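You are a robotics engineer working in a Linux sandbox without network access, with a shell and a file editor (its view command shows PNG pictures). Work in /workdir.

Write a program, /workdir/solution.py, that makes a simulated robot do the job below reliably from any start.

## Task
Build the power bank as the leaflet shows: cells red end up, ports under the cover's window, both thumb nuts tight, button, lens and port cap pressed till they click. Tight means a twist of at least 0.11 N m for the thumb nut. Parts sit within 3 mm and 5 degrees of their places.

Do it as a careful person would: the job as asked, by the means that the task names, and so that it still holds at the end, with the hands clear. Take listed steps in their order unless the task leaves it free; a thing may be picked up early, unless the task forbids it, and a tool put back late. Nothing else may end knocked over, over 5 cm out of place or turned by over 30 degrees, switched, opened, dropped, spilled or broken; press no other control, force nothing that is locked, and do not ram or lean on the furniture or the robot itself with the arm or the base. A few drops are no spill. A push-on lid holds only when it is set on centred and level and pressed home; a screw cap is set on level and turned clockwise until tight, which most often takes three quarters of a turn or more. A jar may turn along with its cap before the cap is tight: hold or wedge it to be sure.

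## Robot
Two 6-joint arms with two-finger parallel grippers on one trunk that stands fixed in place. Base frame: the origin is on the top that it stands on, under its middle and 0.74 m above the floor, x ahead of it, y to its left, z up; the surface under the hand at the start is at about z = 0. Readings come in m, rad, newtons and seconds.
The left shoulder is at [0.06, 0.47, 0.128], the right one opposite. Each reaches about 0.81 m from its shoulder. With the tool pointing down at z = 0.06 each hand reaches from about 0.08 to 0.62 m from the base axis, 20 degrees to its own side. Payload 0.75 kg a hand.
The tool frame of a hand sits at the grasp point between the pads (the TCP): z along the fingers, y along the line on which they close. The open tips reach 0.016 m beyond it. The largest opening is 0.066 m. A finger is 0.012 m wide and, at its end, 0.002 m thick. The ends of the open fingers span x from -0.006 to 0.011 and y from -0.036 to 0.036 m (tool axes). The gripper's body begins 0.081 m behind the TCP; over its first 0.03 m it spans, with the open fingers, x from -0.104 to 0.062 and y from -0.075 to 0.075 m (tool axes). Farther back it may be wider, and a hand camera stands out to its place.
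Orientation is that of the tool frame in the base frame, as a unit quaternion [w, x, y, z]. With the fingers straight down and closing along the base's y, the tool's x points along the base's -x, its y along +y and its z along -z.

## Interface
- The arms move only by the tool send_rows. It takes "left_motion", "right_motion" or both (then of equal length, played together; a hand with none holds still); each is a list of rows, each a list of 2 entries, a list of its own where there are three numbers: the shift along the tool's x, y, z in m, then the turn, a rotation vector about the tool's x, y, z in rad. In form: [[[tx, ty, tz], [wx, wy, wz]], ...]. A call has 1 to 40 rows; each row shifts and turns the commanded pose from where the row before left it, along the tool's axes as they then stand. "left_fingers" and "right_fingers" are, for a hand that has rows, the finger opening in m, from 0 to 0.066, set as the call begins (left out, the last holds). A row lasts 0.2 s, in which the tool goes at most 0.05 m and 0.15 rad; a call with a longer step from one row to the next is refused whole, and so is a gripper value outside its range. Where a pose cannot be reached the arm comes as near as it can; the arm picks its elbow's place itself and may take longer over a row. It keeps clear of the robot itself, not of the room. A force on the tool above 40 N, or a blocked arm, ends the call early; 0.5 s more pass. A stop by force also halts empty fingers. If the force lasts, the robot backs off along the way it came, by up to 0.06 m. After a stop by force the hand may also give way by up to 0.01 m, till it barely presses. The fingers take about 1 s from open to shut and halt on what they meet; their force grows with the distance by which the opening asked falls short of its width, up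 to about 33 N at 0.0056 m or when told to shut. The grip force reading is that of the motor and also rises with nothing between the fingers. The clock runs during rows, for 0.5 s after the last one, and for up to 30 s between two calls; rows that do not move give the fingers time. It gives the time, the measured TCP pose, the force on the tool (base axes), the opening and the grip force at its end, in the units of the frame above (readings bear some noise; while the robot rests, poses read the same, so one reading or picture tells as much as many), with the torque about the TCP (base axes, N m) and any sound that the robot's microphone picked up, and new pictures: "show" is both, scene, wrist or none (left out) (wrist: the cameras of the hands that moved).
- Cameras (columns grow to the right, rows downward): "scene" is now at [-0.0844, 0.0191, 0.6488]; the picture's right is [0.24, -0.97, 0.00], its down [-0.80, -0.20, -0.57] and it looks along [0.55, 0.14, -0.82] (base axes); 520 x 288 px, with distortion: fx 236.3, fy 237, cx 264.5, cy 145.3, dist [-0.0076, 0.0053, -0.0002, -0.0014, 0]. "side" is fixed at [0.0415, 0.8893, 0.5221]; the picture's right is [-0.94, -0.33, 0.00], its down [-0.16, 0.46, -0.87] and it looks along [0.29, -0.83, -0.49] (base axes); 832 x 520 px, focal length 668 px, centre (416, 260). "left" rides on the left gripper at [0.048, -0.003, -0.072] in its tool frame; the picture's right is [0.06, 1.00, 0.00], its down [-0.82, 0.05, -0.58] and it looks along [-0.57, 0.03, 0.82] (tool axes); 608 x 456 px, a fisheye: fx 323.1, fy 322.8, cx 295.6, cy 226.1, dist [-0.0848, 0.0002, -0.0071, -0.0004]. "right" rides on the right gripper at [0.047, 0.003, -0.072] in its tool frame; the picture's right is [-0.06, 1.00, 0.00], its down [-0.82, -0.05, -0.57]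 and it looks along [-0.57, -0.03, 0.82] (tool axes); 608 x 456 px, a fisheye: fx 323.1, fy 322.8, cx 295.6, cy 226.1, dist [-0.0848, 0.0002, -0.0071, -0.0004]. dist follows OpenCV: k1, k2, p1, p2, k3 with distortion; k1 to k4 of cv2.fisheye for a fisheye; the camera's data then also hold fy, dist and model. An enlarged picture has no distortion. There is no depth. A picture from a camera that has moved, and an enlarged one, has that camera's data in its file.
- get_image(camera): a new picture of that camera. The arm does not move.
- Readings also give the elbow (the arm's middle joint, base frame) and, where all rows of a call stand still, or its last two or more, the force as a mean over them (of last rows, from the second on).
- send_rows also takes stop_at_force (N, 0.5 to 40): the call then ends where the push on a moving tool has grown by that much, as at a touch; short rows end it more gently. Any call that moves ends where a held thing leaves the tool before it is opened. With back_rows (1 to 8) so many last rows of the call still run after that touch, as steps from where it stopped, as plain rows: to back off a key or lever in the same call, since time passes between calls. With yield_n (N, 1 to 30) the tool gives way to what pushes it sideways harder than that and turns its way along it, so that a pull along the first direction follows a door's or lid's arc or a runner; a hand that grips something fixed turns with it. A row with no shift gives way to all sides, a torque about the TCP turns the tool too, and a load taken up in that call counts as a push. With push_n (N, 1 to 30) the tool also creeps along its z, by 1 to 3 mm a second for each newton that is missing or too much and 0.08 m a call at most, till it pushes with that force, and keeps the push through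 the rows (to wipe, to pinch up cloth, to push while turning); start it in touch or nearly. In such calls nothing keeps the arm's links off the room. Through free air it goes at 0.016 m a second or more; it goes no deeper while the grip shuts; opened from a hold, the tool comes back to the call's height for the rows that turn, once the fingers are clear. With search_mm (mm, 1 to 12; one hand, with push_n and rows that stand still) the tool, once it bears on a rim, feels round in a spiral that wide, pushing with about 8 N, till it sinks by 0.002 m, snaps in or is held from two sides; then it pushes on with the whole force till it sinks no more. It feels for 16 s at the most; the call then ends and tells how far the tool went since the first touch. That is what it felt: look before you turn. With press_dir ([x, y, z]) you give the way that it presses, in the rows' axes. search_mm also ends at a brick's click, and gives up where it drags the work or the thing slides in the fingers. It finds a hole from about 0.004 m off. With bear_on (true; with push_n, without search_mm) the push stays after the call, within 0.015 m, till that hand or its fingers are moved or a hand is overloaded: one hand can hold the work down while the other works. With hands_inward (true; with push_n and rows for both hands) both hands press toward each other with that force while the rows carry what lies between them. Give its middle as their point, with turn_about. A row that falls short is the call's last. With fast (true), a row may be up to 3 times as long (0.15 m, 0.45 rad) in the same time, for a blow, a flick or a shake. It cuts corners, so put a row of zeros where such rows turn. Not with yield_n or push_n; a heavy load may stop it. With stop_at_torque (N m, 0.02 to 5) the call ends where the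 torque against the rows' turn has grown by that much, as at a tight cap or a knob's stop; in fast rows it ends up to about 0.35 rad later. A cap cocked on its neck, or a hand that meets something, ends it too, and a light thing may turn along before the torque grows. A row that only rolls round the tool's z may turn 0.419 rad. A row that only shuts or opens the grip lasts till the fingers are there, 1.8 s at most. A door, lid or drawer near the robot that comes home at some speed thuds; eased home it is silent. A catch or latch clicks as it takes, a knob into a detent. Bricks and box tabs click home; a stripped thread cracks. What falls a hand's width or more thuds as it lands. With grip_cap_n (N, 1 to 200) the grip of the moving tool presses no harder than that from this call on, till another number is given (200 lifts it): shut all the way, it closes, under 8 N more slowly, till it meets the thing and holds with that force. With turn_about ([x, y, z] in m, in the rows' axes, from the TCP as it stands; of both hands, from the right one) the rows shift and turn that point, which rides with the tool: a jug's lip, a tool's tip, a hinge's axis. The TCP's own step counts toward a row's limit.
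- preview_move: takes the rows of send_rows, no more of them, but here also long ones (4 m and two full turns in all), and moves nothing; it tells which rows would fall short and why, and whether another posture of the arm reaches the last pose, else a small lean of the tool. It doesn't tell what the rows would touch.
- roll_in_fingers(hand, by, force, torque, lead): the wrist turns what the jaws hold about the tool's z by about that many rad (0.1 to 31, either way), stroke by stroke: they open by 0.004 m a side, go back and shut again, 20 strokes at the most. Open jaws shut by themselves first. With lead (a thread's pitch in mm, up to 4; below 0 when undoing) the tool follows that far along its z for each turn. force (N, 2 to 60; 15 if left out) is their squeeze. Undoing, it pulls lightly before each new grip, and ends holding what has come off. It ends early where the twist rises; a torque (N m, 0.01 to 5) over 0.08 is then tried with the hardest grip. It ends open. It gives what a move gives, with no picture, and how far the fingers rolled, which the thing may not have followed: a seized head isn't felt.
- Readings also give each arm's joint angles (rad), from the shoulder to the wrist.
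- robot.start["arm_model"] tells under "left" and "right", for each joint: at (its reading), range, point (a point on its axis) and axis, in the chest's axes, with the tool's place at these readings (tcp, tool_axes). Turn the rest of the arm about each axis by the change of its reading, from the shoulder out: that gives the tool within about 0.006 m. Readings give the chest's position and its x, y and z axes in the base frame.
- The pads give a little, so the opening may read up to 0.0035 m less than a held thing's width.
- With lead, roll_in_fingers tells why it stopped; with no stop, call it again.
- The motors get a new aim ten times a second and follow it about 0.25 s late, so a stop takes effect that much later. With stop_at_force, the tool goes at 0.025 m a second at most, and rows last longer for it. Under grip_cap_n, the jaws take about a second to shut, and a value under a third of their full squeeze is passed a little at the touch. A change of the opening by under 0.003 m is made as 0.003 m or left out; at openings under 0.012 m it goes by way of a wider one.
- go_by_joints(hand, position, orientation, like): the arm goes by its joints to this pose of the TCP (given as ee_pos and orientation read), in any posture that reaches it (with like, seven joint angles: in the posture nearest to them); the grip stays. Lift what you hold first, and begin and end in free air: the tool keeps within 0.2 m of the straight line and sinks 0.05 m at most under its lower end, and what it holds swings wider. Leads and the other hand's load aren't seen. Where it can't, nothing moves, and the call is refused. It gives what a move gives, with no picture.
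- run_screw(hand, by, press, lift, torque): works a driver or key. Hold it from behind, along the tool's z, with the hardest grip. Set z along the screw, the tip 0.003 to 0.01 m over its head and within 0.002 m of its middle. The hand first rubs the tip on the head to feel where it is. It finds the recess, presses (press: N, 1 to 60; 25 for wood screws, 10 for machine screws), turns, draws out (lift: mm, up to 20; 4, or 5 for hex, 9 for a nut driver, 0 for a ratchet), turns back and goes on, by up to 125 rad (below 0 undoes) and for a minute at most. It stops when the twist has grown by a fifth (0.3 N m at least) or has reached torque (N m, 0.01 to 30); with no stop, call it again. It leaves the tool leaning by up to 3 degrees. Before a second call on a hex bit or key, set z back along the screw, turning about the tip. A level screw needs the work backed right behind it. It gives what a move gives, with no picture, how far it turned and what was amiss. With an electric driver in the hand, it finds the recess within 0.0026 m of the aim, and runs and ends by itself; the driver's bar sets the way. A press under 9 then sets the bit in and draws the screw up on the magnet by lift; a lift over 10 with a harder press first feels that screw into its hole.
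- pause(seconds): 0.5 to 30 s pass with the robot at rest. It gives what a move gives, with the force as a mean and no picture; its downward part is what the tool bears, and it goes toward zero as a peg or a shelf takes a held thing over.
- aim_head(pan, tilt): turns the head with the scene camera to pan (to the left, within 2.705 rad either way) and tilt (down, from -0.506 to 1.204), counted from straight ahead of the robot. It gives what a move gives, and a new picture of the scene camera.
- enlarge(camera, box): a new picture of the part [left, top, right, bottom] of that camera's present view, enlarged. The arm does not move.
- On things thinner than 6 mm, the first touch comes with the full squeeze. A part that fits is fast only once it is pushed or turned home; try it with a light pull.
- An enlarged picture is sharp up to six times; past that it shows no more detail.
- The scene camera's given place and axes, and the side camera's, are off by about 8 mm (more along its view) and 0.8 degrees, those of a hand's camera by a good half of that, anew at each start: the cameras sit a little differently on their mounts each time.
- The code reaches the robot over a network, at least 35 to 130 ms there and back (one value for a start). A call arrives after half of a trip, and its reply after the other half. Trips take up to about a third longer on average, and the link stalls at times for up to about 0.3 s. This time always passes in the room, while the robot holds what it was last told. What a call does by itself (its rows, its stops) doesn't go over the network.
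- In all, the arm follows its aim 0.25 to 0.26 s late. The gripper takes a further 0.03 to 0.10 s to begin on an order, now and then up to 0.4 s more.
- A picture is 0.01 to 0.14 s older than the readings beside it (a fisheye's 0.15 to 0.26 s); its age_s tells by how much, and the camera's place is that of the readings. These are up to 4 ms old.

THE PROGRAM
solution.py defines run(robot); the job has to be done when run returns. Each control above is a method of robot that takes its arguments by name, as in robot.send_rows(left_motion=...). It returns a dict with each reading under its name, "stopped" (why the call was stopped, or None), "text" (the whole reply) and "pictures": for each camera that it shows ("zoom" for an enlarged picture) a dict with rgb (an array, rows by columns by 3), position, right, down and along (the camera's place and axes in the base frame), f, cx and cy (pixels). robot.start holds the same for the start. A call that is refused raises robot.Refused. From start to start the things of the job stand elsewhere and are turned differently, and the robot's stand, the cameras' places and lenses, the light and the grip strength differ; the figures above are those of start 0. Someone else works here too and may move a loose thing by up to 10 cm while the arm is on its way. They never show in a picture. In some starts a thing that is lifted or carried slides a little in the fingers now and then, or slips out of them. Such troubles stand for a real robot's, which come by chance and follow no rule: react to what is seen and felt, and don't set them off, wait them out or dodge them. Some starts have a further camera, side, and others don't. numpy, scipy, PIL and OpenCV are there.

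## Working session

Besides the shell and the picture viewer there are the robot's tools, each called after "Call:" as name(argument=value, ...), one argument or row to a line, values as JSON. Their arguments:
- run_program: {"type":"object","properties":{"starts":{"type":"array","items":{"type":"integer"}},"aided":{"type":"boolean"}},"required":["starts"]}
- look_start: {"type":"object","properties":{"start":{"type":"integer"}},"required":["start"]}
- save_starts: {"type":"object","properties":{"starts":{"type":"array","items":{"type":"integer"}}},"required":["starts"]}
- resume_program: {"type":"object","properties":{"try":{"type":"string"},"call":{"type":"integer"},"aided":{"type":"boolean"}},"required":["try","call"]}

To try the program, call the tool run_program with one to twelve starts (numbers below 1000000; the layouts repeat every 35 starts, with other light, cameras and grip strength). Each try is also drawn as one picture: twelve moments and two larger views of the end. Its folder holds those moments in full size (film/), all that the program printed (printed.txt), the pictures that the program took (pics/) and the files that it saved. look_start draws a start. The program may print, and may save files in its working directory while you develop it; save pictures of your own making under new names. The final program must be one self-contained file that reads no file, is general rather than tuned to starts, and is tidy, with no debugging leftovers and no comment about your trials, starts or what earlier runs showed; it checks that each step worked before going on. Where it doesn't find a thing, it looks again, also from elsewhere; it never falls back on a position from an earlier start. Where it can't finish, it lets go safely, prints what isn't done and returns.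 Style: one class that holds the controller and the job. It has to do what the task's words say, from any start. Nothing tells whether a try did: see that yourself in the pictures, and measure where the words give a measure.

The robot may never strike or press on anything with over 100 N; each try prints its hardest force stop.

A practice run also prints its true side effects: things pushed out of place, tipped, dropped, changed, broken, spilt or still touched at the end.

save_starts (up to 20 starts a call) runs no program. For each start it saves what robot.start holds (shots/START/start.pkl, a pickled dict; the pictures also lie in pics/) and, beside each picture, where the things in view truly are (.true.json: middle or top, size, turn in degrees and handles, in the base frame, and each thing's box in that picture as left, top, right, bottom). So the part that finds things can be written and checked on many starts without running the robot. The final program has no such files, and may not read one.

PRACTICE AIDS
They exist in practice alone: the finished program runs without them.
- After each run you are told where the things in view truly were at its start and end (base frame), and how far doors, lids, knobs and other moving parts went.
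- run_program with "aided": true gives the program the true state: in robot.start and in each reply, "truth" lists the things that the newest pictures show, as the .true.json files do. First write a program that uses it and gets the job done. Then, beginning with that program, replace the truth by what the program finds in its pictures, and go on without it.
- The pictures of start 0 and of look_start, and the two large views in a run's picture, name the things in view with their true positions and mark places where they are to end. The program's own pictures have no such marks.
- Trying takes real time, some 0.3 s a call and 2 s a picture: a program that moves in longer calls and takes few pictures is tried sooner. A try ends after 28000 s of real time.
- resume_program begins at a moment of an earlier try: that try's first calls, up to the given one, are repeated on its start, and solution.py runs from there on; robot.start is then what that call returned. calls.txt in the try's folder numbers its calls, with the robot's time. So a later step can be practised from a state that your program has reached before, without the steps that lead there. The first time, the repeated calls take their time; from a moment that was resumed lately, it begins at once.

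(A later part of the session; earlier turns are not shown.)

```bash
cd /workdir; sed -n 1,480p solution.py
```

```text
"""Builds the power bank of the leaflet with two soft arms and their hand cameras.

All places are in the frame of the kit's mat (z up, the long sides along y). The
head camera finds the mat roughly; each hand camera then calibrates its own arm
against the mat. Every part is found by its colour and measured by fitting its
edges, once where it lies and once more in the hand.
"""
from contextlib import suppress
from itertools import zip_longest
from types import SimpleNamespace

import cv2
import numpy as np
from scipy.spatial import KDTree
from scipy.spatial.transform import Rotation

MM = 0.001
DEG = np.pi / 180
UP = np.array([0.0, 0.0, 1.0])
AROUND = np.r_[np.eye(3), -np.eye(3)]

# ---------------------------------------------------------------- frames


def frame(place=(0, 0, 0), turn=(0, 0, 0)):
    """A rigid transform from a place and a rotation vector."""
    pose = np.eye(4)
    pose[:3, :3] = cv2.Rodrigues(np.array(turn, float))[0]
    pose[:3, 3] = place
    return pose


def shifted(pose, x=0.0, y=0.0, z=0.0):
    return frame((x, y, z)) @ pose


def inverse(pose):
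    out = np.eye(4)
    out[:3, :3] = pose[:3, :3].T
    out[:3, 3] = -out[:3, :3] @ pose[:3, 3]
    return out


def turn_of(pose):
    return Rotation.from_matrix(pose[:3, :3]).as_rotvec()


def yaw_of(pose):
    return np.arctan2(pose[1, 0] - pose[0, 1], pose[0, 0] + pose[1, 1])


def tilt_of(pose):
    return np.arccos(np.clip(pose[2, 2], -1, 1))


def gap(start, end):
    """The shift and the turn from one pose to another, in the axes they are given in."""
    return np.r_[end[:3, 3] - start[:3, 3], turn_of(end[:3, :3] @ start[:3, :3].T)]


def step(start, end):
    """The same in the axes of the first pose."""
    return gap(np.eye(4), inverse(start) @ end)


def between(start, end, part):
    shift, turn = np.split(gap(start, end) * part, 2)
    pose = frame(turn=turn) @ start
    pose[:3, 3] = start[:3, 3] + shift
    return pose


def carried(pose, points):
    return np.asarray(points) @ pose[:3, :3].T + pose[:3, 3]


def slopes(function, values):
    """The pose that a function gives and its derivative by each of the values."""
    pose = function(values)
    columns = [gap(pose, function(values + 1e-6 * unit)) for unit in np.eye(len(values))]
    return pose, np.array(columns).T / 1e-6


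def tool_pose(place, yaw, lean=0.0, tip=0.0):
    """Fingers down. At yaw 0 the camera is on the -x side; a lean lowers it."""
    return frame(place, (0, 0, yaw)) @ frame(turn=(0, np.pi - lean, 0)) @ frame(turn=(tip, 0, 0))


# ---------------------------------------------------------------- the arms

SHOULDER = np.array([0.06, 0.47, 0.1268])
UPPER_ARM = (0.05955, 0.0, 0.3)
FOREARM, HAND = 0.3, 0.1985
JOINT_LOW = np.array([-2.9, -1.7, 0.25, -2.8, 0.25, -2.95])
JOINT_HIGH = np.array([2.9, 1.15, 3.0, 2.8, 2.15, 2.95])
OPEN, LEAST_CHANGE = 0.066, 0.003         # of the fingers' opening
PAD = np.array([0.0025, 0.0, 0.011])      # where the fingers touch what they hold, in the tool frame
TIP = np.array([0.0025, 0.0, 0.0165])     # and the middle of their ends
FINGER_CORNERS = np.array([(x, y, z) for z, xs, ys in ((16.5, (-4.5, 9.5), (0, 2.8)), (-28, (-24, 25), (2.5, 22)),
                                                       (-50, (-29, 30), (3.5, 27))) for x in xs for y in ys]) * MM
HAND_CORNERS = np.array([(x, y, z) for xs, ys, z in (((0.03, 0.064), 0.02, -0.068), ((-0.104, 0.062), 0.075, -0.081))
                         for x in xs for y in (ys, -ys)])


def forward(side, q):
    """The tool's pose in the robot's base frame at six joint angles. Side is 1 for left and -1 for right."""
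    pose = frame(SHOULDER * (1, side, 1), (0, 0, -side * q[0])) @ frame(turn=(0, q[1], 0))
    pose = pose @ frame(UPPER_ARM, (0, q[2], 0)) @ frame((0, 0, FOREARM), (0, 0, -side * q[3]))
    return pose @ frame(turn=(0, q[4], 0)) @ frame((0, 0, HAND), (0, 0, -side * q[5]))


def joints_for(side, pose):
    """The reverse: the joint angles, with the elbow up."""
    wrist = pose[:3, 3] - HAND * pose[:3, 2] - SHOULDER * (1, side, 1)
    upper, kink = np.linalg.norm(UPPER_ARM), np.arctan2(UPPER_ARM[0], UPPER_ARM[2])
    bend = np.arccos(np.clip((wrist @ wrist - upper ** 2 - FOREARM ** 2) / (2 * upper * FOREARM), -1, 1))
    heading = np.arctan2(wrist[1], wrist[0])
    shoulder = (np.arctan2(np.hypot(wrist[0], wrist[1]), wrist[2]) - kink
                - np.arctan2(FOREARM * np.sin(bend), upper + FOREARM * np.cos(bend)))
    forearm = frame(turn=(0, 0, heading)) @ frame(turn=(0, shoulder + bend + kink, 0))
    rest = forearm[:3, :3].T @ pose[:3, :3]
    return np.array([-side * heading, shoulder, bend + kink, -side * np.arctan2(rest[1, 2], rest[0, 2]),
                     np.arccos(np.clip(rest[2, 2], -1, 1)), -side * np.arctan2(rest[2, 1], -rest[2, 0])])


def friction_lag(side, q, way):
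    """How far each joint stays behind its aim after moving the given way (-1, 0 or 1)."""
    radius = np.linalg.norm((forward(side, q)[:3, 3] - SHOULDER * (1, side, 1))[:2])
    width = np.array([0.003, 0.003 + 0.038 * radius, 0.008, 0.0025, 0.004, 0.0035])
    return way * width - (0, 0.052 * radius, 0.007, 0, 0, 0)


def finger_points(opening):
    """The corners of the two fingers, in the tool frame."""
    corners = FINGER_CORNERS + (0, opening / 2, 0)
    return corners, corners * (1, -1, 1)


def foot_clearance(side, q, opening):
    """How much farther the hand is from its arm's foot than the robot demands."""
    spheres = [(0, 0, 0.03), (0, opening / 2, -0.049), (0, -opening / 2, -0.049), (-0.007, 0, -0.114)]
    points = carried(forward(side, q), spheres)
    return (np.linalg.norm(points - (0.052, side * SHOULDER[1], 0.039), axis=1) - (0.126, 0.159, 0.159, 0.194)).min()


def hand_distance(points, narrowest, widest):
    """How far points in the tool frame are from the hand, as its fingers go between two openings."""
    x, y, back = points[:, 0], np.abs(points[:, 1]), TIP[2] - points[:, 2]
    fingers = np.max([-back, 0.92 * (np.abs(x - PAD[0]) - 0.007 - np.minimum(0.42 * back, 0.023)),
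                      narrowest / 2 - y, 0.92 * (y - widest / 2 - 0.0028 - 0.43 * back)], axis=0)
    camera = np.max([0.0845 - back, np.abs(x - 0.047) - 0.017, y - 0.02], axis=0)
    body = np.max([0.0975 - back, np.abs(x + 0.021) - 0.083, y - 0.075], axis=0)
    return np.min([fingers, camera, body], axis=0)


# ---------------------------------------------------------------- cameras


def make_view(picture, pose, hidden=()):
    """A picture with its lens and pose. Hidden holds corner sets, in the camera's frame, of what blocks it."""
    model = picture.get("model")
    view = SimpleNamespace(
        pose=pose, any_step=0.0, model=model, dist=picture.get("dist"), rgb=np.asarray(picture["rgb"], np.uint8),
        focal=np.array([picture["f"], picture.get("fy", picture["f"])]),
        centre=np.array([picture["cx"], picture["cy"]], float))
    view.smooth = cv2.GaussianBlur(view.rgb.astype(np.float32), (0, 0), 0.7)
    view.clear = np.zeros(view.rgb.shape[:2], np.uint8)
    view.clear[3:-3, 3:-3] = 1
    if model == "fisheye":
        rows, columns = np.indices(view.clear.shape)
        view.clear[np.hypot(columns - view.centre[0], rows - view.centre[1]) > 0.92 * view.focal[0]] = 0
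    for corners in hidden:
        hide(view, corners)
    return view


def hide(view, corners):
    """Masks out what lies behind the hull of these points of the camera's frame."""
    corners = corners[corners[:, 2] > 0.01]
    if len(corners) > 2:
        order = cv2.convexHull((corners[:, :2] / corners[:, 2:]).astype(np.float32), returnPoints=False)[:, 0]
        border = np.linspace(corners[order], corners[np.roll(order, -1)], 8, endpoint=False, axis=1).reshape(-1, 3)
        cv2.fillPoly(view.clear, [np.clip(pixels(view, border, np.eye(4)), -9999, 9999).astype(np.int32)], 0)


def conceal(views, points):
    for view in views:
        hide(view, carried(inverse(view.pose), points))


def given_pose(picture):
    pose = frame(picture["position"])
    axes = np.array([picture["right"], picture["down"], picture["along"]]).T
    pose[:3, :3] = Rotation.from_matrix(axes).as_matrix()
    return pose


def pixels(view, points, pose=None):
    """Where points appear in a view."""
    local = carried(inverse(view.pose if pose is None else pose), points)
    if view.model == "fisheye":
        off_axis = np.maximum(np.hypot(local[..., 0], local[..., 1]), 1e-9)
        angle = np.minimum(np.arctan2(off_axis, local[..., 2]), 1.3)
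        flat = local[..., :2] * (angle * np.polyval([*view.dist[::-1], 1], angle ** 2) / off_axis)[..., None]
    else:
        flat = local[..., :2] / np.maximum(local[..., 2:], 1e-3)
        if view.model == "radial":
            flat = flat * np.polyval([*view.dist[1::-1], 1], np.minimum((flat ** 2).sum(-1, keepdims=True), 4))
    return flat * view.focal + view.centre


def sample(image, spots, blend=cv2.INTER_LINEAR):
    grid = spots.reshape(len(spots), -1, 2).astype(np.float32)
    return cv2.remap(image, grid, None, blend).reshape(spots.shape[:-1] + image.shape[2:])


def in_sight(view, spots):
    return sample(view.clear, spots, cv2.INTER_NEAREST) > 0


# ---------------------------------------------------------------- edges
# An edge sample is a row of twelve: its place, its direction, the way to the inside,
# and the colour by which the inside exceeds the outside.

BRIGHT = np.array([0.33, 0.33, 0.33])
REDDER = np.array([1.0, 0.0, 0.0])
WARM = np.array([0.7, 0.0, -0.7])
RED = np.array([0.7, -0.7, 0.0])
GREEN = np.array([0.0, 0.7, -0.7])
BLACK = np.array([0.0, -0.5, -0.8])


def edge_rows(places, directions, inward, colour):
    return np.hstack([np.broadcast_to(column, np.shape(places)) for column in (places, directions, inward, colour)])


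def circle(radius, count=24, centre=(0, 0)):
    """A plan outline: points and their outward normals."""
    angles = (np.arange(count) + 0.5) * 2 * np.pi / count
    outward = np.c_[np.cos(angles), np.sin(angles), np.zeros(count)]
    return radius * outward + (*centre, 0), outward


def rectangle(half_x, half_y, spacing=3 * MM, centre=(0, 0), corner=1 * MM):
    points, normals = [], []
    for outward, reach, half in (((1, 0), half_x, half_y), ((0, 1), half_y, half_x),
                                 ((-1, 0), half_x, half_y), ((0, -1), half_y, half_x)):
        for along in np.linspace(corner - half, half - corner, max(2, int(2 * half / spacing))):
            points.append((outward[0] * reach - outward[1] * along, outward[1] * reach + outward[0] * along, 0))
            normals.append((*outward, 0))
    return np.array(points) + (*centre, 0), np.array(normals, float)


def rim(outline, height, colour):
    """The edge samples of a level outline."""
    points, outward = outline
    return edge_rows(points + height * UP, np.cross(UP, outward), -outward, colour)


def silhouette(outline, bottom, top, colour, eye, fillet=0.0):
    """The upper and lower border of an upright prism with rounded edges, as the eye sees it."""
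    points, outward = outline
    out, borders = ((eye - points) * outward).sum(1), []
    for height, way in ((top, 1), (bottom, -1)):
        over = way * (eye[2] - height)
        slant = np.arctan2(np.abs(out), abs(over))[:, None]
        edges = rim(outline, height, colour)
        edges[:, :3] += fillet * ((np.cos(slant) - 1) * outward + way * (np.sin(slant) - 1) * UP)
        edges[:, 6:9] -= way * UP
        borders.append(edges[(out > 0) != (over > 0)])
    return np.vstack(borders)


def flanks(radius, bottom, top, colour, eye, count=12, centre=(0, 0)):
    """The two sides of an upright cylinder, as the eye sees them."""
    toward = eye[:2] - centre
    distance = np.linalg.norm(toward)
    if distance < 1.5 * radius:
        return np.zeros((0, 12))
    angles = np.arctan2(toward[1], toward[0]) + np.arccos(radius / distance) * np.repeat((1, -1), count)
    outward = np.c_[np.cos(angles), np.sin(angles), 0 * angles]
    heights = np.tile(np.linspace(bottom, top, count), 2)[:, None]
    return edge_rows(radius * outward + (*centre, 0) + heights * UP, UP, -outward, colour)


def cylinder(radius, bottom, top, colour, eye, fillet=0.0, centre=(0, 0)):
    count = int(np.clip((top - bottom) / (1.5 * MM), 3, 20))
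    return np.vstack([silhouette(circle(radius, 32, centre), bottom, top, colour, eye, fillet),
                      flanks(radius, bottom + MM, top - MM, colour, eye, count, centre)])


def block(half_x, half_y, bottom, top, colour, eye, rounding=0.2 * MM):
    """The outline of an upright block with rounded corners, as the eye sees it."""
    edges = [silhouette(rectangle(half_x, half_y, corner=rounding + MM), bottom, top, colour, eye)]
    for corner in ((1, 1), (1, -1), (-1, 1), (-1, -1)):
        sides = flanks(rounding, bottom + MM, top - MM, colour, eye, int((top - bottom) / (3 * MM)),
                       (np.array([half_x, half_y]) - rounding) * corner)
        edges.append(sides[np.all(sides[:, 6:8] * corner < 0, axis=1)])
    return np.vstack(edges)


def clear_of(edges, eye, radius, bottom, top):
    """The samples that the eye sees neither before nor behind an upright cylinder."""
    sight = (eye - edges[:, :3]) / np.linalg.norm(eye - edges[:, :3], axis=1, keepdims=True)
    line = edges[:, None, :3] + np.linspace(-0.02, 0.02, 41)[:, None] * sight[:, None]
    inside = (np.hypot(line[..., 0], line[..., 1]) < radius) & (line[..., 2] > bottom) & (line[..., 2] < top)
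    return edges[~inside.any(axis=1)]


def past(edges, eye, half_x, half_y, height):
    """The samples that the eye sees neither before nor behind a level rectangle."""
    crossings = edges[:, :2] + (eye[:2] - edges[:, :2]) * (height - edges[:, 2:3]) / (eye[2] - edges[:, 2:3])
    return edges[np.any(np.abs(crossings) > (half_x, half_y), axis=1)]


def placed(pose, edges):
    """Edge samples, carried to a pose."""
    turn = pose[:3, :3].T
    return np.hstack([carried(pose, edges[:, :3]), edges[:, 3:6] @ turn, edges[:, 6:9] @ turn, edges[:, 9:]])


def edges_in(view, model, pose):
    """The model's samples that the view shows, with their pixels and their inward normals there."""
    camera = inverse(pose) @ view.pose
    edges = model(camera[:3, 3])
    spots = pixels(view, edges[:, :3], camera)
    seen = in_sight(view, spots) & ((edges[:, :3] - camera[:3, 3]) @ camera[:3, 2] > 0.02)
    edges, spots = edges[seen], spots[seen]
    along = pixels(view, edges[:, :3] + 1e-4 * edges[:, 3:6], camera) - spots
    inward = pixels(view, edges[:, :3] + 1e-4 * edges[:, 6:9], camera) - spots
    normals = along[:, ::-1] * (1, -1) / (np.linalg.norm(along, axis=1, keepdims=True) + 1e-12)
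    return edges, spots, normals * np.sign((normals * inward).sum(1, keepdims=True))


def nearest_steps(view, edges, spots, normals, reach):
    """For each sample, how far along its normal the picture has its colour step, and whether it has one."""
    offsets = np.arange(-np.ceil(reach) - 1.5, np.ceil(reach) + 1.6, 0.5)
    lines = spots[:, None] + offsets[:, None] * normals[:, None]
    profile = sample(view.smooth, lines)
    change, offsets = profile[:, 4:] - profile[:, :-4], offsets[2:-2]
    rise = np.maximum((change * edges[:, None, 9:]).sum(2), view.any_step * np.linalg.norm(change, axis=2))
    weighted = np.sqrt(np.maximum(rise, 0)) * np.exp(-0.3 * (offsets / reach) ** 2)
    peak = (rise[:, 1:-1] >= rise[:, :-2]) & (rise[:, 1:-1] >= rise[:, 2:])
    best = np.argmax(weighted[:, 1:-1] * peak, axis=1) + 1
    each = np.arange(len(edges))
    before, top, after = rise[each, best - 1], rise[each, best], rise[each, best + 1]
    found = peak[each, best - 1] & (top > 5)
    return offsets[best] + 0.25 * (before - after) / np.minimum(before - 2 * top + after, -1e-6), found


def edge_misses(views, model, pose, pixel_reach, reach):
    """For the samples that have an edge within reach: how each moves with the pose, its miss and
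    the reach, in pixels. Also gives the number of samples in sight."""
    found_rows, total = [np.zeros((0, 8))], 0
    for view in views:
        edges, spots, normals = edges_in(view, model, pose)
        if len(edges):
            camera = inverse(pose) @ view.pose
            distance = np.median(np.linalg.norm(edges[:, :3] - camera[:3, 3], axis=1))
            width = pixel_reach + reach * view.focal[0] / distance
            miss, found = nearest_steps(view, edges, spots, normals, width)
            moved = pixels(view, edges[:, None, :3] + 1e-5 * np.eye(3), camera) - spots[:, None]
            slope = (moved * normals[:, None]).sum(2) / 1e-5
            found_rows.append(np.c_[slope, np.cross(edges[:, :3], slope), miss, np.full(len(miss), width)][found])
            total += len(edges)
    rows = np.vstack(found_rows)
    return rows[:, :6], rows[:, 6], rows[:, 7], total


def fit(views, model, pose, spread, reach):
    """Fits a model's pose to the views, from a pose that is off by about spread (six, in the mat's axes).

    Reach is how far off the edges may be at first. Gives the pose, the information that the pictures
    hold about it, the share of the model's samples that have an edge, and their lead over the others.
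    """
    axes = np.kron(np.eye(2), pose[:3, :3])
    first, prior = pose, axes.T @ np.diag(np.asarray(spread, float) ** -2) @ axes
    for narrowing in (1, 0.7, 0.45, 0.3, 0.15, 0.05, 0):
        rows, misses, widths, _ = edge_misses(views, model, pose, 1.5, 0.15 * MM + narrowing * reach)
        change, so_far = np.zeros(6), step(first, pose)
        for _ in range(4):
            weights = 1 / (1 + (4 * (misses - rows @ change) / widths) ** 2) / (0.3 * widths) ** 2
            information = rows.T @ (rows * weights[:, None])
            change = np.linalg.solve(information + prior, rows.T @ (weights * misses) - prior @ so_far)
        pose = pose @ frame(change[:3], change[3:])
    _, misses, widths, total = edge_misses(views, model, pose, 1.0, 0.5 * MM)
    hits = (np.abs(misses) < 0.6 * widths).sum()
    return SimpleNamespace(pose=pose, information=information, count=total,
                           share=hits / max(total, 12), lead=2 * hits - total)


def scan(view, model, poses, reach, count=4):
    """Slides each pose over the table by up to reach and gives the poses whose edges match best."""
    distance = np.linalg.norm(poses[0][:3, 3] - view.pose[:3, 3])
    pitch = max(1.5 * distance / view.focal[0], reach / 18)
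    blur = pitch * view.focal[0] / distance
    image = cv2.GaussianBlur(view.smooth, (0, 0), 0.7 * blur)
    axis = np.arange(-np.ceil(reach / pitch), np.ceil(reach / pitch) + 1) * pitch
    shifts = np.array([(x, y, 0) for x in axis for y in axis])
    ranked = []
    for pose in poses:
        edges, _, normals = edges_in(view, model, pose)
        thin = slice(None, None, 1 + len(edges) // 250)
        edges, normals = placed(pose, edges[thin]), normals[thin]
        if len(edges) < 6:
            continue
        spots = pixels(view, edges[:, None, :3] + shifts)
        across = 1.2 * blur * normals[:, None]
        rise = ((sample(image, spots + across) - sample(image, spots - across)) * edges[:, None, 9:]).sum(2)
        score = (np.tanh(rise / 25) * in_sight(view, spots)).mean(0).reshape(len(axis), -1).astype(np.float32)
        for index in np.flatnonzero(score == cv2.dilate(score, np.ones((5, 5)))):
            ranked.append((score.flat[index], shifted(pose, *shifts[index])))
    return [pose for _, pose in sorted(ranked, key=lambda entry: -entry[0])[:count]]


def grid(low, high, grain, height=0.0):
    xs, ys = np.meshgrid(np.arange(low[0], high[0], grain), np.arange(low[1], high[1], grain), indexing="ij")
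    return np.dstack([xs, ys, np.full_like(xs, height)])


def mosaic(views, places):
    """The colours of places, mostly from the nearest and steepest views, and which of the places are in sight."""
    total, weights = 0.0, 0.0
    for view in views:
        spots, ray = pixels(view, places), view.pose[:3, 3] - places
        weight = in_sight(view, spots) * (ray @ view.pose[:3, 2] < 0) * (ray[..., 2] / (ray ** 2).sum(2)) ** 3
        total, weights = total + weight[..., None] * sample(view.smooth, spots), weights + weight
    return total / (weights[..., None] + 1e-9), weights > 0


def matches(views, model, rests, floor, count):
    """Tries a model, in each of its resting poses, all over the floor (a grid of places) and gives
    the best matches of its outline, as seen from above, with the mosaic at the outline's height."""
    grain, margin, size = floor[1, 0, 0] - floor[0, 0, 0], 55, floor.shape[:2]
    gradients, rises = {}, {}
    best, chosen = np.zeros(size, np.float32), np.zeros(size, int)
    for index, rest in enumerate(rests):
        edges = placed(rest, model(carried(inverse(rest), UP)))
        edges = edges[np.abs(edges[:, 5]) < 0.7]
        edges = edges[::1 + len(edges) // 130]
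        level = round(np.median(edges[:, 2]) / (4 * MM))
        if level not in gradients:
            colours, shown = mosaic(views, floor + 4 * MM * level * UP)
            inside = cv2.erode(shown.astype(np.uint8), np.ones((3, 3)))[..., None]
            gradients[level] = [slope * inside for slope in np.gradient(colours, axis=(0, 1))]
        score = np.zeros(size, np.float32)
        normals = np.cross(edges[:, 3:6], UP)
        normals *= np.sign((normals * edges[:, 6:9]).sum(1, keepdims=True))
        headings = np.round(np.arctan2(normals[:, 1], normals[:, 0]) / (np.pi / 8)) % 16 * np.pi / 8
        for (i, j), heading, colour in zip(np.round(edges[:, :2] / grain).astype(int) + margin, headings, edges[:, 9:]):
            key = level, heading, tuple(colour)
            if key not in rises:
                rise = (np.cos(heading) * gradients[level][0] + np.sin(heading) * gradients[level][1]) @ colour
                rises[key] = np.pad(np.tanh(rise / 12).astype(np.float32), margin)
            score += rises[key][i:i + size[0], j:j + size[1]]
        score /= len(edges)
        chosen[score > best] = index
        best = np.maximum(best, score)
    peaks = np.argwhere((best == cv2.dilate(best, np.ones((9, 9)))) & (best > 0.1))
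    peaks = peaks[np.argsort(-best[tuple(peaks.T)])[:count]]
    return [(best[i, j], shifted(rests[chosen[i, j]], *floor[i, j])) for i, j in peaks]

# ---------------------------------------------------------------- the kit
# A part's frame lies in the middle of its underside, with z up and y along its length.

MAT_LOW, MAT_HIGH, MAT_TOP = np.array([0.208, -0.140]), np.array([0.478, 0.480]), 0.008
BASE = np.array([0.308, 0.170, 0.016])            # the middle of the base plate's top
RODS = ((0, 0.052), (0, -0.052))                  # from the middle of any part of the stack
ROD_TOP = 0.1235
HOLES = [(x * 0.0106, y * 0.0106) for x in (1, -1) for y in (-3, -1, 1, 3)]
WINDOW, BUTTON_POST, LENS_POST = (0, 0.018), (0, -0.012), (0, -0.030)
PORTS = ((0, 0.0261), (0, 0.0101))
RESTS = {"plate": (0.251, 0.010, 0.020), "board": (0.331, 0.010, 0.020), "cover": (0.418, 0.010, 0.020)}
SOCKETS = [(x, y) for x in (0.248, 0.300) for y in (0.29, 0.34, 0.39, 0.44)]
STACK_SIDES = ((0, (0, -0.08)), (90, (0.05, 0)), (270, (-0.05, 0)), (180, (0, 0.08)))      # a yaw and a place
PINS = [(x, -0.092) for x in (0.243, 0.288, 0.333, 0.378)]
LEANS = (0, 8, -8, 16, -16, 24, -24)              # of the hand on a part, in degrees
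ALONG = (0, 0.018, -0.018, 0.032, -0.032)         # where a flat part may be held to get it out of a tight place
FALLEN = 20 * DEG                                 # the tilt from which a part no longer counts as standing
```

```bash
cd /workdir; sed -n 480,900p solution.py
```

```text
def bore(radius, height, eye, end, centre=(0, 0)):
    """The mouth of a bore in a part's top (end 1) or underside (end -1), if the eye sees it well."""
    steep = end * (eye[2] - height) > 0.35 * np.hypot(*eye[:2])
    return rim(circle(radius, 16, centre), height, -BRIGHT)[:16 * steep]


def cage_edges(eye):
    mouths = [bore(9.4 * MM, (20 + 20 * end) * MM, eye, end, hole) for hole in HOLES for end in (1, -1)]
    return np.vstack([block(23 * MM, 44 * MM, 0, 40 * MM, REDDER, eye), *mouths])


def cell_edges(eye):
    top, not_grey, not_red = 64.4 * MM, (0.6, -0.35, -0.8), (-0.2, -0.1, 1.0)
    edges = [cylinder(9.15 * MM, 0, top, GREEN, eye, 1 * MM)]
    if eye[2] - top > 0.2 * np.hypot(*eye[:2]):
        edges += [rim(circle(7 * MM), top, not_grey), silhouette(circle(3.65 * MM, 16), top, 65 * MM, -RED, eye)]
    if -eye[2] > 0.2 * np.hypot(*eye[:2]):
        edges.append(rim(circle(6.7 * MM, 16), 0, not_red))
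    return np.vstack(edges)


def plate_edges(eye):
    return np.vstack([silhouette(rectangle(22 * MM, 57 * MM), 0, 4 * MM, WARM, eye)]
                     + [rim(rectangle(4.1 * MM, 38.15 * MM, centre=(x, 0)), 4 * MM, -WARM) for x in (-0.0106, 0.0106)]
                     + [rim(circle(2.45 * MM, 10, rod), 4 * MM, -REDDER) for rod in RODS])


def spacer_edges(eye):
    ends = [bore(2.23 * MM, (6 + 5 * end) * MM, eye, end) for end in (1, -1)]
    return np.vstack([cylinder(6.03 * MM, 0, 12.05 * MM, REDDER, eye, 0.55 * MM), *ends])


def board_edges(eye):
    chips = (((14.1, -7.2), (5.4, 5.4), 5.6), ((0.2, -12.3), (3.9, 3.9), 7.2), ((-13.7, -23.3), (4.05, 5.05), 2.6))
    return np.vstack([silhouette(rectangle(*np.multiply(half, MM), 1.3 * MM, np.multiply(centre, MM)),
                                 1.6 * MM, top * MM, BLACK, eye) for centre, half, top in chips]
                     + [rim(rectangle(7.1 * MM, 2.7 * MM, 1.3 * MM, port), 11.5 * MM, REDDER) for port in PORTS]
                     + [rim(circle(2.45 * MM, 12, rod), 1.6 * MM, -BRIGHT) for rod in RODS])


def case_edges(eye):
    mouths = [rim(rectangle(27 * MM, 59 * MM, corner=3 * MM), end, -REDDER)
              for end in (0, 92 * MM) if (eye[2] - end) * (end - MM) > 0]
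    return np.vstack([block(29 * MM, 61 * MM, 0, 92 * MM, WARM, eye, 3 * MM), *mouths])


def cover_edges(eye):
    return np.vstack([silhouette(rectangle(29 * MM, 61 * MM, corner=2 * MM), 0, 5 * MM, BLACK, eye, 1.2 * MM),
                      cylinder(3.05 * MM, 5.2 * MM, 10.5 * MM, BRIGHT, eye, 0.2 * MM, BUTTON_POST),
                      cylinder(4.5 * MM, 5.2 * MM, 10.5 * MM, BRIGHT, eye, 0.2 * MM, LENS_POST)])


def nut_edges(eye):
    return np.vstack([clear_of(cylinder(8.9 * MM, 3 * MM, 13 * MM, WARM, eye, 0.3 * MM), eye, 5.5 * MM, 0, 3 * MM),
                      clear_of(cylinder(5.5 * MM, 0, 3 * MM, WARM, eye, 0.2 * MM), eye, 9 * MM, 3 * MM, 13 * MM),
                      bore(2.28 * MM, 13 * MM, eye, 1), bore(2.28 * MM, 0, eye, -1)])


def cap_edges(eye):
    rib, grey = rectangle(5.9 * MM, 11.7 * MM, 2 * MM, corner=2 * MM), np.array([1.0, 0.0, -0.4])
    flange = silhouette(rectangle(11.5 * MM, 17.9 * MM, 1.5 * MM), 4.1 * MM, 6.2 * MM, grey, eye, 0.6 * MM)
    foot = rim(rib, 6.2 * MM, -BRIGHT)
    return np.vstack([past(flange, eye, 6.4 * MM, 12.2 * MM, 15.8 * MM),
                      past(silhouette(rib, 6 * MM, 15.8 * MM, grey, eye, 1 * MM), eye, 12 * MM, 18.4 * MM, 6.2 * MM),
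                      foot[((foot[:, :3] - eye) * foot[:, 6:9]).sum(1) > 0.3 * eye[2]]])


def button_edges(eye):
    return np.vstack([cylinder(6.45 * MM, 0, 12.15 * MM, RED, eye, 1.1 * MM), bore(3.2 * MM, 0.7 * MM, eye, -1)])


def lens_edges(eye):
    return np.vstack([cylinder(7.95 * MM, 0, 12.15 * MM, WARM, eye, 1 * MM), bore(4.7 * MM, 0.7 * MM, eye, -1)])


def rod_edges(eye, rods=RODS):
    """The threaded ends of the rods, with their round tips, in the base's frame."""
    edges, angles = [], np.linspace(0.05, 0.95, 12)[:, None] * np.pi
    for rod in rods:
        middle = np.array([*rod, ROD_TOP - BASE[2] - 2 * MM])
        sight = (middle - eye) / np.linalg.norm(middle - eye)
        across = np.cross(sight, UP) / np.hypot(*sight[:2])
        outward = np.cos(angles) * across + np.sin(angles) * np.cross(across, sight)
        edges += [edge_rows(middle + 2 * MM * outward, np.cross(sight, outward), -outward, BRIGHT),
                  flanks(2 * MM, middle[2] - 9 * MM, middle[2], BRIGHT, eye, 6, rod)]
    return np.vstack(edges)


def leaflet_edges(_):
    """The middle of the line on which the leaflet stands."""
    return edge_rows(np.outer(np.linspace(-0.15, 0.15, 30), (0, 1, 0)), (0, 1, 0), (0.47, 0, 0.88), REDDER)


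def border_edges(eye):
    middle, half = (MAT_LOW + MAT_HIGH) / 2, (MAT_HIGH - MAT_LOW) / 2
    border = silhouette(rectangle(*half, 8 * MM, middle, 15 * MM), 0, MAT_TOP, -GREEN, eye, 2 * MM)
    border[border[:, 6] > 0.5, 9:] = (-0.4, -0.5, 0.9)
    return border


def mat_edges(eye):
    """What lies fixed on the mat before the work begins: its border, the base's contacts and rods, the plate."""
    dots = np.vstack([rim(circle(5.1 * MM, 12, hole), 0, BRIGHT) for hole in HOLES])
    base = [dots[np.abs(dots[:, 7]) < 0.8]] + [flanks(2 * MM, 0.03, 0.1, WARM, eye - BASE, 16, rod) for rod in RODS]
    return np.vstack([border_edges(eye), placed(frame(BASE), np.vstack(base)),
                      placed(frame(RESTS["plate"]), plate_edges(eye - RESTS["plate"]))])


def skin(outline, bottom, top, spacing=4 * MM):
    """Points on the sides of an upright prism."""
    heights = np.linspace(bottom, top, int((top - bottom) / spacing) + 2)
    return np.vstack([outline[0] + height * UP for height in heights])


def grip(width, height, angle, along=0.0, pad=PAD, yaw=-90, across=0.0):
    """The hand's pose on a part, closing along the part's x and leaning from its z by an angle, and its cost."""
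    pose = tool_pose((across, along, height), yaw * DEG, angle * DEG) @ frame(-np.array(pad))
    cost = 0.03 * abs(along) + 0.2 * (pad[2] - PAD[2]) + 0.3 * abs(pad[0] - PAD[0])
    return SimpleNamespace(pose=pose, width=width, cost=cost)


def kind(name, edges, size, height, width=None, turns=None, hue=None, slack=0, leans=LEANS):
    """A kind of part. Size is a diameter and a height, or three lengths, in mm. The fingers take it at height and
    span width there. Turns is how many times round it looks the same, hue its shares of red, green and blue,
    and slack how far from its middle it may be held."""
    size, round_part = np.array(size) * MM, len(size) == 2
    outline = circle(size[0] / 2, 20) if round_part else rectangle(*size[:2] / 2, corner=0)
    flips = [frame((0, 0, size[-1]), (0, np.pi, 0))] * (edges in (cage_edges, spacer_edges, case_edges))
    turns, width = turns or (24 if round_part else 2), width * MM if width else size[0]
    return SimpleNamespace(
        name=name, edges=edges, round=round_part, height=size[-1], half=size[[0, -2]] / 2, hue=hue,
        width=width, turns=turns, skin=skin(outline, 0, size[-1]),
        alike=[flip @ frame(turn=(0, 0, 2 * np.pi * turn / turns))
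               for flip in [np.eye(4)] + flips for turn in range(turns)],
        grips=[grip(width, (height + (height > 5) * abs(lean) / 16) * MM, lean, along * MM, yaw=yaw)
               for along in sorted({0, slack, -slack}) for lean in leans for yaw in (-90, 90)[:1 + (turns == 1)]]
        + [grip(width, height * MM, 0, pad=PAD + (aside, 0, 0)) for aside in (-2.5 * MM, 2.5 * MM) if round_part])


CAGE = kind("cage", cage_edges, (46, 88, 40), 32, slack=21)
CELL = kind("cell", cell_edges, (18.3, 65), 59, hue=(23, 47, 29), leans=(0, 8, 16, 24))      # to see its side
PLATE = kind("plate", plate_edges, (44, 114, 4), 2)
SPACER = kind("spacer", spacer_edges, (12, 12), 7.5, hue=(33, 33, 33))
BOARD = kind("board", board_edges, (44, 114, 1.6), 0.8, turns=1)
CASE = kind("case", case_edges, (58, 122, 92), 82, slack=25)
COVER = kind("cover", cover_edges, (58, 122, 5), 2.5, turns=1)
NUT = kind("thumb nut", nut_edges, (18, 13), 9, hue=(46, 38, 15))
CAP = kind("port cap", cap_edges, (23, 36, 16), 13, width=12, hue=(29, 32, 38))
BUTTON = kind("button", button_edges, (13, 12), 7.5, hue=(60, 20, 20))
LENS = kind("lens", lens_edges, (16, 12), 7.5, hue=(42, 39, 18))
NUT.skin = np.vstack([skin(circle(5.5 * MM, 20), 0, 0)[:20], skin(circle(9 * MM, 20), 3 * MM, NUT.height)])
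FLAT, BOXES = (COVER, PLATE, BOARD), (CAGE, CASE)

# Further grips, to get a part out of a tight place: along the cap's rib, on the cover's posts and the board's ports,
# and on a flat part with the very tips. A nut is turned on the axis of the wrist.
CAP.grips += [grip(24 * MM, (13 + abs(lean) / 16) * MM, lean, yaw=0) for lean in LEANS]
COVER.grips += [grip(25.5 * MM, (11.2 + abs(lean) / 16) * MM, lean, -21.7 * MM, yaw=yaw)
                for lean in LEANS[:5] for yaw in (0, 180)]
BOARD.grips += [grip(21.4 * MM, 10 * MM, lean, 18.1 * MM, yaw=yaw) for lean in LEANS for yaw in (0, 180)]
for flat in FLAT:
    flat.grips += [grip(flat.width, 0.4 * flat.height, 0, along, (PAD[0], 0, 0.0162 - 0.4 * flat.height), yaw)
                   for along in ALONG for yaw in (-90, 90)]
SCREWING = grip(NUT.width, 10.5 * MM, 0, pad=PAD * UP)


def resting(kind, yaw, tilt=0, lift=0.0):
    """A part's pose with its middle over the origin and its lowest point at the lift. Angles are in degrees."""
    pose = frame(turn=(0, 0, yaw * DEG)) @ frame(turn=(tilt * DEG, 0, 0)) @ frame(-kind.height / 2 * UP)
    return shifted(pose, z=lift - carried(pose, kind.skin)[:, 2].min())


def standing(kind, lifts=(0.0,)):
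    yaws = range(0, 360 // kind.turns, 15 if kind.round else 4)
    return [resting(kind, yaw, 0, lift) for lift in lifts for yaw in yaws]


def toppled(kind, tilt=90, spacing=30, lift=0.0):
    return [resting(kind, yaw, tilt, lift) for yaw in range(0, 360, spacing)]


def on_its_side(kind, tilt=90, yaws=range(0, 180, 9)):
    """The poses of a box that has tipped over its long edge."""
    tipped = frame(turn=(0, tilt * DEG, 0)) @ frame(-kind.height / 2 * UP)
    return [frame(-carried(tipped, kind.skin)[:, 2].min() * UP, (0, 0, yaw * DEG)) @ tipped for yaw in yaws]


def middle_of(kind, pose):
    return carried(pose, kind.height / 2 * UP)


def turning_grips(kind, angles, anywhere=False):
    """Grips across a round part that does not stand, some with the very ends of the fingers. It is taken at its
    waist to stand it up (a cell near its red end), and anywhere to shift it."""
    waists = (8 * MM if kind is NUT else kind.height / 2) + np.array((0, 3, -3) if anywhere else [0]) * MM
    reaches = (0.011, 0.014, 0.0165)
    if kind is CELL:
        waists, reaches = (0.033, 0.02, 0.046, 0.006, 0.059) if anywhere else [0.046], (0.011, 0.0135)
    grips = [grip(kind.width, waist, way * angle, pad=(PAD[0], 0, reach))
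             for waist in waists for angle in angles for way in (1, -1) for reach in reaches]
    for each in grips:
        each.cost += 0.03 * abs(carried(each.pose, PAD)[2] - waists[0])
    return grips


def grips_for(kind, pose):
    """The grips on a part as it lies. A fallen case is taken by the wall in its mouth, a cage by its faces."""
    if tilt_of(pose) < FALLEN or kind in FLAT or kind is CAP:
        return kind.grips
    if kind.round:
        return turning_grips(kind, (90,), anywhere=True)
    if kind is CASE:
        return [grip(2 * MM, 83 * MM, way * angle, wall * MM, yaw=0, across=way * 12 * MM)
                for angle in (30, 38) for way in (1, -1) for wall in (60, -60)]
    grips = [grip(kind.height, 38 * MM, lean, along * MM) for lean in LEANS[:5] for along in (0, 21, -21)]
    for each in grips:
        each.pose = inverse(on_its_side(kind)[0]) @ each.pose
    return grips


def aslant(kind, pose):
    """The slant of a flat part that lies with one edge on something, and grips that reach down to its low edge."""
    slant = frame(turn=turn_of(frame(turn=(0, 0, -yaw_of(pose))) @ pose))
    low, high = np.percentile(carried(slant, kind.skin), (0, 100), axis=0)
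    slant = shifted(slant, *-(low + high)[:2] / 2, -low[2])
    grips = [grip(high[0] - low[0], 0, lean, along, yaw=yaw) for lean in LEANS for along in ALONG for yaw in (-90, 90)]
    for each in grips:
        each.pose = inverse(slant) @ shifted(each.pose, z=-carried(each.pose, FINGER_CORNERS)[:, 2].min())
    return slant, grips


# A cell's tilts, with the lift of its lowest point: it may lean in a socket, or lie on one or on two.
CELL_SLANTS = ((15, 0.004), (30, 0.008), (45, 0.011), (70, 0), (90, 0), (90, 0.015), (110, 0))

# What is sought, from large to small: a kind, the ways it may rest, its hue, and whether it takes a close look.
# Without any ways to rest, it is sought where it could lean on the stack.
SOUGHT = ([(CASE, standing(CASE), None, False), (CASE, on_its_side(CASE), None, True),
           (CAGE, standing(CAGE), None, False), (CAGE, on_its_side(CAGE), None, True)]
          + [(kind, standing(kind, (0.012, 0.0)), None, False) for kind in FLAT]
          + [(kind, None, None, True) for kind in FLAT]
          + [(CELL, standing(CELL), None, False), (CELL, toppled(CELL, 90, 6)[:30], CELL.hue, True),
             (CELL, toppled(CELL, 28, 15, 0.008), CELL.hue, True), (CAP, standing(CAP)[::2], CAP.hue, True)]
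          + [(kind, standing(kind) + toppled(kind), kind.hue, True) for kind in (BUTTON, LENS, NUT, SPACER)])

# What stands on the mat for good: the rods, the base in its nest, the sockets, rests and pins, and the mat's edge.
# Beside it: the phones and their cables.
FIXTURES = np.vstack(
    [skin(circle(2 * MM, 6, BASE[:2] + rod), BASE[2], ROD_TOP) for rod in RODS]
    + [skin(rectangle(0.04, 0.072, centre=BASE[:2]), MAT_TOP, 0.02)]
    + [skin(circle(0.012, 20, socket), MAT_TOP, 0.024, 0.01) for socket in SOCKETS]
    + [skin(rectangle(0.013, 0.003, centre=(x, y + end)), MAT_TOP, z)
       for x, y, z in RESTS.values() for end in (-0.034, 0.034)]
    + [skin(circle(2 * MM, 6, pin), MAT_TOP, 0.017) for pin in PINS]
    + [rectangle(*(MAT_HIGH - MAT_LOW) / 2 - inset, 2 * MM, (MAT_HIGH + MAT_LOW) / 2)[0] + (MAT_TOP - drop) * UP
       for inset, drop in ((0, 2 * MM), (2 * MM, 0))]
    + [skin(rectangle(0.09, 0.04, 0.004, (0.525, -0.209)), 0.004, 0.024, 0.006),
       skin(rectangle(0.093, 0.036, 0.004, (0.293, -0.214)), 0.003, 0.005)])
LETTERING = skin(rectangle(0.006, 0.08, centre=(0.22, 0.17)), MAT_TOP, MAT_TOP)
ARM_FOOT = np.vstack([skin(circle(0.1, 90), 0.004, 0.02, 0.01), skin(circle(0.06, 50), 0.02, 0.15, 0.01)])


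def floor_under(points):
    return MAT_TOP * np.all((points[..., :2] > MAT_LOW) & (points[..., :2] < MAT_HIGH), axis=-1)


def before_leaflet(foot, points):
    """How far points are at least in front of the leaflet, which leans back from its foot, or to its right."""
    return np.maximum(carried(inverse(foot), points) @ (-0.88, 0, 0.38), -0.1 - points[:, 1])


def settled(kind, pose):
    """The pose, put level and down on the floor where it is nearly so."""
    tilt, level = tilt_of(pose) / DEG, 90 * round(tilt_of(pose) / DEG / 90)
    if tilt > 2.5 and not kind.round:
        return pose
    if abs(tilt - level) < 7:
        tilt = level
    rest = resting(kind, (np.arctan2(pose[0, 2], -pose[1, 2]) if kind.round else yaw_of(pose)) / DEG, tilt)
    place = np.subtract(*(carried(each, 0.8 * kind.height * UP) for each in (pose, rest)))
    place[2] = next((floor for floor in (0, MAT_TOP) if abs(place[2] - floor) < 2.5 * MM), place[2])
    return shifted(rest, *place)


def stage(kind, place, height, entry, guide=None, drop=0, crowd=0):
    """A step of the leaflet. Heights are in mm over the base plate: that of the part's underside at the end, and
    where it first meets its guide. Guide gives the edges, in the base's frame, that show past the held part.
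    A part with a drop is let go that much above its seat, where the fingers have no room. Crowd is how far
    its neighbours rise above the entry, and bite how far it has to sink to count as in."""
    bite = 4.5 if kind is CELL else 0.4 * min(entry - height, 8)
    return SimpleNamespace(kind=kind, seat=frame((*place, height * MM)), entry=(entry - height) * MM, guide=guide,
                           drop=drop * MM, crowd=crowd * MM, bite=bite * MM)


def hole_guide(hole):
    return lambda eye: rim(circle(9.4 * MM, 40, hole), 40 * MM, -BRIGHT)


def rod_guide(rod):
    return lambda eye: rod_edges(eye, [rod])


def cover_guide(eye):
    return placed(frame(92 * MM * UP), cover_edges(eye - 92 * MM * UP))


STAGES = ([stage(CAGE, (0, 0), 0, 5)]
          + [stage(CELL, hole, 0, 40, hole_guide(hole), drop=12, crowd=25) for hole in HOLES]
          + [stage(PLATE, (0, 0), 65, 107.5)]
          + [stage(SPACER, rod, 69, 107.5, rod_guide(rod)) for rod in RODS]
          + [stage(BOARD, (0, 0), 81, 107.5), stage(CASE, (0, 0), 0, 82.5), stage(COVER, (0, 0), 92, 107.5, drop=7.5)]
          + [stage(NUT, rod, 97, 107.5, rod_guide(rod), drop=5) for rod in RODS]
          + [stage(BUTTON, BUTTON_POST, 97, 103, cover_guide), stage(LENS, LENS_POST, 97, 103, cover_guide, crowd=7),
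             stage(CAP, WINDOW, 93, 97, cover_guide, crowd=13)])
SNAPPING = (BUTTON, LENS, CAP)


# ---------------------------------------------------------------- telling the parts


def same_place(part, kind, pose, tolerance):
    return np.linalg.norm((middle_of(part.kind, part.pose) - middle_of(kind, pose))[:2]) < tolerance


def loose_part(kind, found):
    """The part that a fit shows, if the fit is good."""
    return SimpleNamespace(kind=kind, pose=settled(kind, found.pose), sure=True) if found.share > 0.52 else None


def likeness(views, kind, pose, hue):
    """How well the colour of a part's upper side agrees with a hue, from 0 to 1."""
    points = carried(pose, kind.skin)
    points = points[points[:, 2] > min(points[:, 2].max() - 2 * MM, points[:, 2].min() + 0.03)]
    colour = np.median(mosaic(views, 0.35 * points.mean(0) + 0.65 * points[None])[0][0], axis=0)
    return np.exp(-np.sum((100 * colour / (colour.sum() + 1) - hue) ** 2) / 150)


def candidates(views, kind, rests, hue, floor, count):
    """The likeliest poses for so many parts of a kind, with a few to spare."""
    if not count:
        return []
    if rests is None:
        return [shifted(resting(kind, yaw, 55, MAT_TOP), *(BASE[:2] + place)) for yaw, place in STACK_SIDES]
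    rated = [(score * (likeness(views, kind, pose, hue) if hue else 1), pose)
             for score, pose in matches(views, kind.edges, rests, floor, 30 if hue else count + 2)]
    rated.sort(key=lambda entry: -entry[0])
    return [pose for score, pose in rated[:count + 3] if score > (0.35 if hue else 0.25)]


def refit(views, kind, pose):
    """Rates a pose by each view on its own, since the views disagree by what the arm's calibration misses."""
    fits = [fit([view], kind.edges, pose, (0.001, 0.001, 0.0002, 0.01, 0.01, 0.04), 1.5 * MM) for view in views]
    return SimpleNamespace(pose=pose, share=np.mean([each.share for each in fits]),
                           lead=sum(each.lead for each in fits))


def ways_to_rest(kind, pose):
    """The ways in which a part may rest if it is seen at about this pose."""
    heading = np.arctan2(pose[0, 2], -pose[1, 2]) / DEG
    if kind in FLAT and tilt_of(pose) > FALLEN:
        return [resting(kind, heading + turn + 90 - 90 * end, end * tilt, lift) for end in (1, -1)[:2 // kind.turns]
                for turn in range(-40, 41, 10) for tilt in range(25, 80, 10) for lift in (0, 0.012)]
    if kind is CELL:
        slanted = [resting(kind, heading + turn, *slant) for turn in (0, 180) for slant in CELL_SLANTS]
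        return standing(kind) + slanted + [resting(kind, 0, 180)]
    if kind.round:
        upside_down = [] if kind is SPACER else [resting(kind, 0, 180)]
        return standing(kind) + toppled(kind) + upside_down + (toppled(kind, 43, 45) if kind is NUT else [])
    upright = [resting(kind, yaw_of(pose) / DEG + turn) for turn in (-8, 0, 8)]
    return upright + (on_its_side(kind) if kind in BOXES else [])


def identify(views, kind, pose):
    """Tries the ways in which a part, or one of a like colour, may rest at about this pose, and gives the best."""
    guesses, middle = [], middle_of(kind, pose)
    doubt = 0.04 if kind in BOXES + FLAT else 0.016 if kind is CELL else 0.006
    floors = {float(floor_under(middle + 0.008 * side)) for side in AROUND}
    spread = (0.003, 0.003, 0.0015, 0.06, 0.06, 0.2)
    for each in (NUT, LENS) if kind is NUT or kind is LENS else (kind,):
        for rest in ways_to_rest(each, pose):
            for floor in floors:
                for start in scan(views[0], each.edges, [shifted(rest, *middle[:2], floor)], doubt, 1):
                    guesses.append((each, fit(views, each.edges, start, spread, doubt / 4)))
    guesses.sort(key=lambda guess: -guess[1].lead)
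    guesses = [(each, refit(views, each, settled(each, found.pose))) for each, found in guesses[:10]]
    guesses.sort(key=lambda guess: -guess[1].lead)
    return loose_part(*guesses[0]) if guesses else None

# ---------------------------------------------------------------- the job

# An arm's calibration: joint offsets, the place and turn of its foot, those of its camera's mount.
CALIBRATION_SPREAD = np.r_[[0.008] * 3, [0.04] * 3, [0.012, 0.012, 0.005], [0.008, 0.008, 0.015],
                           [0.004] * 3, [0.008] * 3]
VIEW_NOISE = np.r_[[0.13 * MM] * 3, [0.0005] * 3]
TRAVEL = 0.19                                     # a tool height above everything on the mat
# Tool poses that show each hand camera the mat: the place, then yaw, lean and tip in degrees.
CALIBRATION_POSES = {
    "left": (((0.31, 0.14, 0.21), 0, -12, 0), ((0.29, 0.15, 0.19), -45, 0, 0), ((0.308, 0.17, 0.17), -90, 0, 0),
             ((0.29, 0.20, 0.18), -90, 25, 0), ((0.30, 0.06, 0.17), -90, 5, 0), ((0.308, 0.10, 0.18), -90, -25, 0),
             ((0.22, 0.14, 0.18), -90, 0, 25), ((0.37, 0.16, 0.18), -90, 0, -25), ((0.30, 0.28, 0.18), -90, -8, 0),
             ((0.308, 0.18, 0.18), 60, -8, 0), ((0.33, 0.27, 0.21), 0, -15, 0)),
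    "right": (((0.30, -0.05, 0.20), 0, -12, 0), ((0.26, -0.07, 0.17), 45, 0, 0), ((0.26, -0.11, 0.16), 90, 15, 0),
              ((0.26, -0.03, 0.16), 90, -15, 0), ((0.32, -0.06, 0.16), 90, 0, 22), ((0.19, -0.05, 0.16), 70, 0, -22),
              ((0.22, -0.05, 0.14), 10, 10, 0))}
# Rounds of looks over the table: the arm, the tool's place, its yaw and its leans.
SWEEPS = ([("left", (0.32, y, 0.2), 0, (-24, -4, 16)) for y in (0.48, 0.29, 0.09)]
          + [("right", (0.32, -0.12, 0.2), 0, (-24, -4, 16))],
          [("left", (x, y, 0.21), -90, (-20, 15))
           for x, y in ((0.39, 0.2), (0.39, 0.45), (0.22, 0.5), (0.19, 0.25), (0.27, 0.05))]
          + [("right", (x, -0.12, 0.2), 90, (-20, 15)) for x in (0.2, 0.38)])
OVERVIEWS = (((-0.005, 0, 0.16), 0, 24), ((0, 0.01, 0.17), -90, 5))      # of the stack: from the base plate, yaw, lean
PARK = (0.33, 0.42, 0.24)                         # from the robot's base, to the arm's own side
# Offsets at which a part is lowered again if it does not go in.
SEEK = np.array([(0, 0), (0, 0), (1, 0), (-1, 0), (0, 1), (0, -1)]) * 1.2 * MM
# How a part may have slid in the fingers, and by how many degrees it may have swung.
SLIDES = MM * np.array([(0, 0, -3), (0, 0, -6), (0, 0, -9), (3, 0, -2), (-3, 0, -2),
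                        (0, 3, -2), (0, -3, -2), (0, 0, 3)])
SWINGS = (4, 9, 15, 21, 27, 33, 39, 45)
SHAKE = np.outer((11, -9, 7, -5, 3, 0), (0, 0, 0, 1, 1, 1)) / 1000                 # leaves the wrist amid its friction
STIRS = (0.01, 0.018, 0.026)                      # rad, by which the wrist circles a part that rests on its guide
STROKE = (2.7, -2.3)                              # the last joint's angles between which it turns a nut
```

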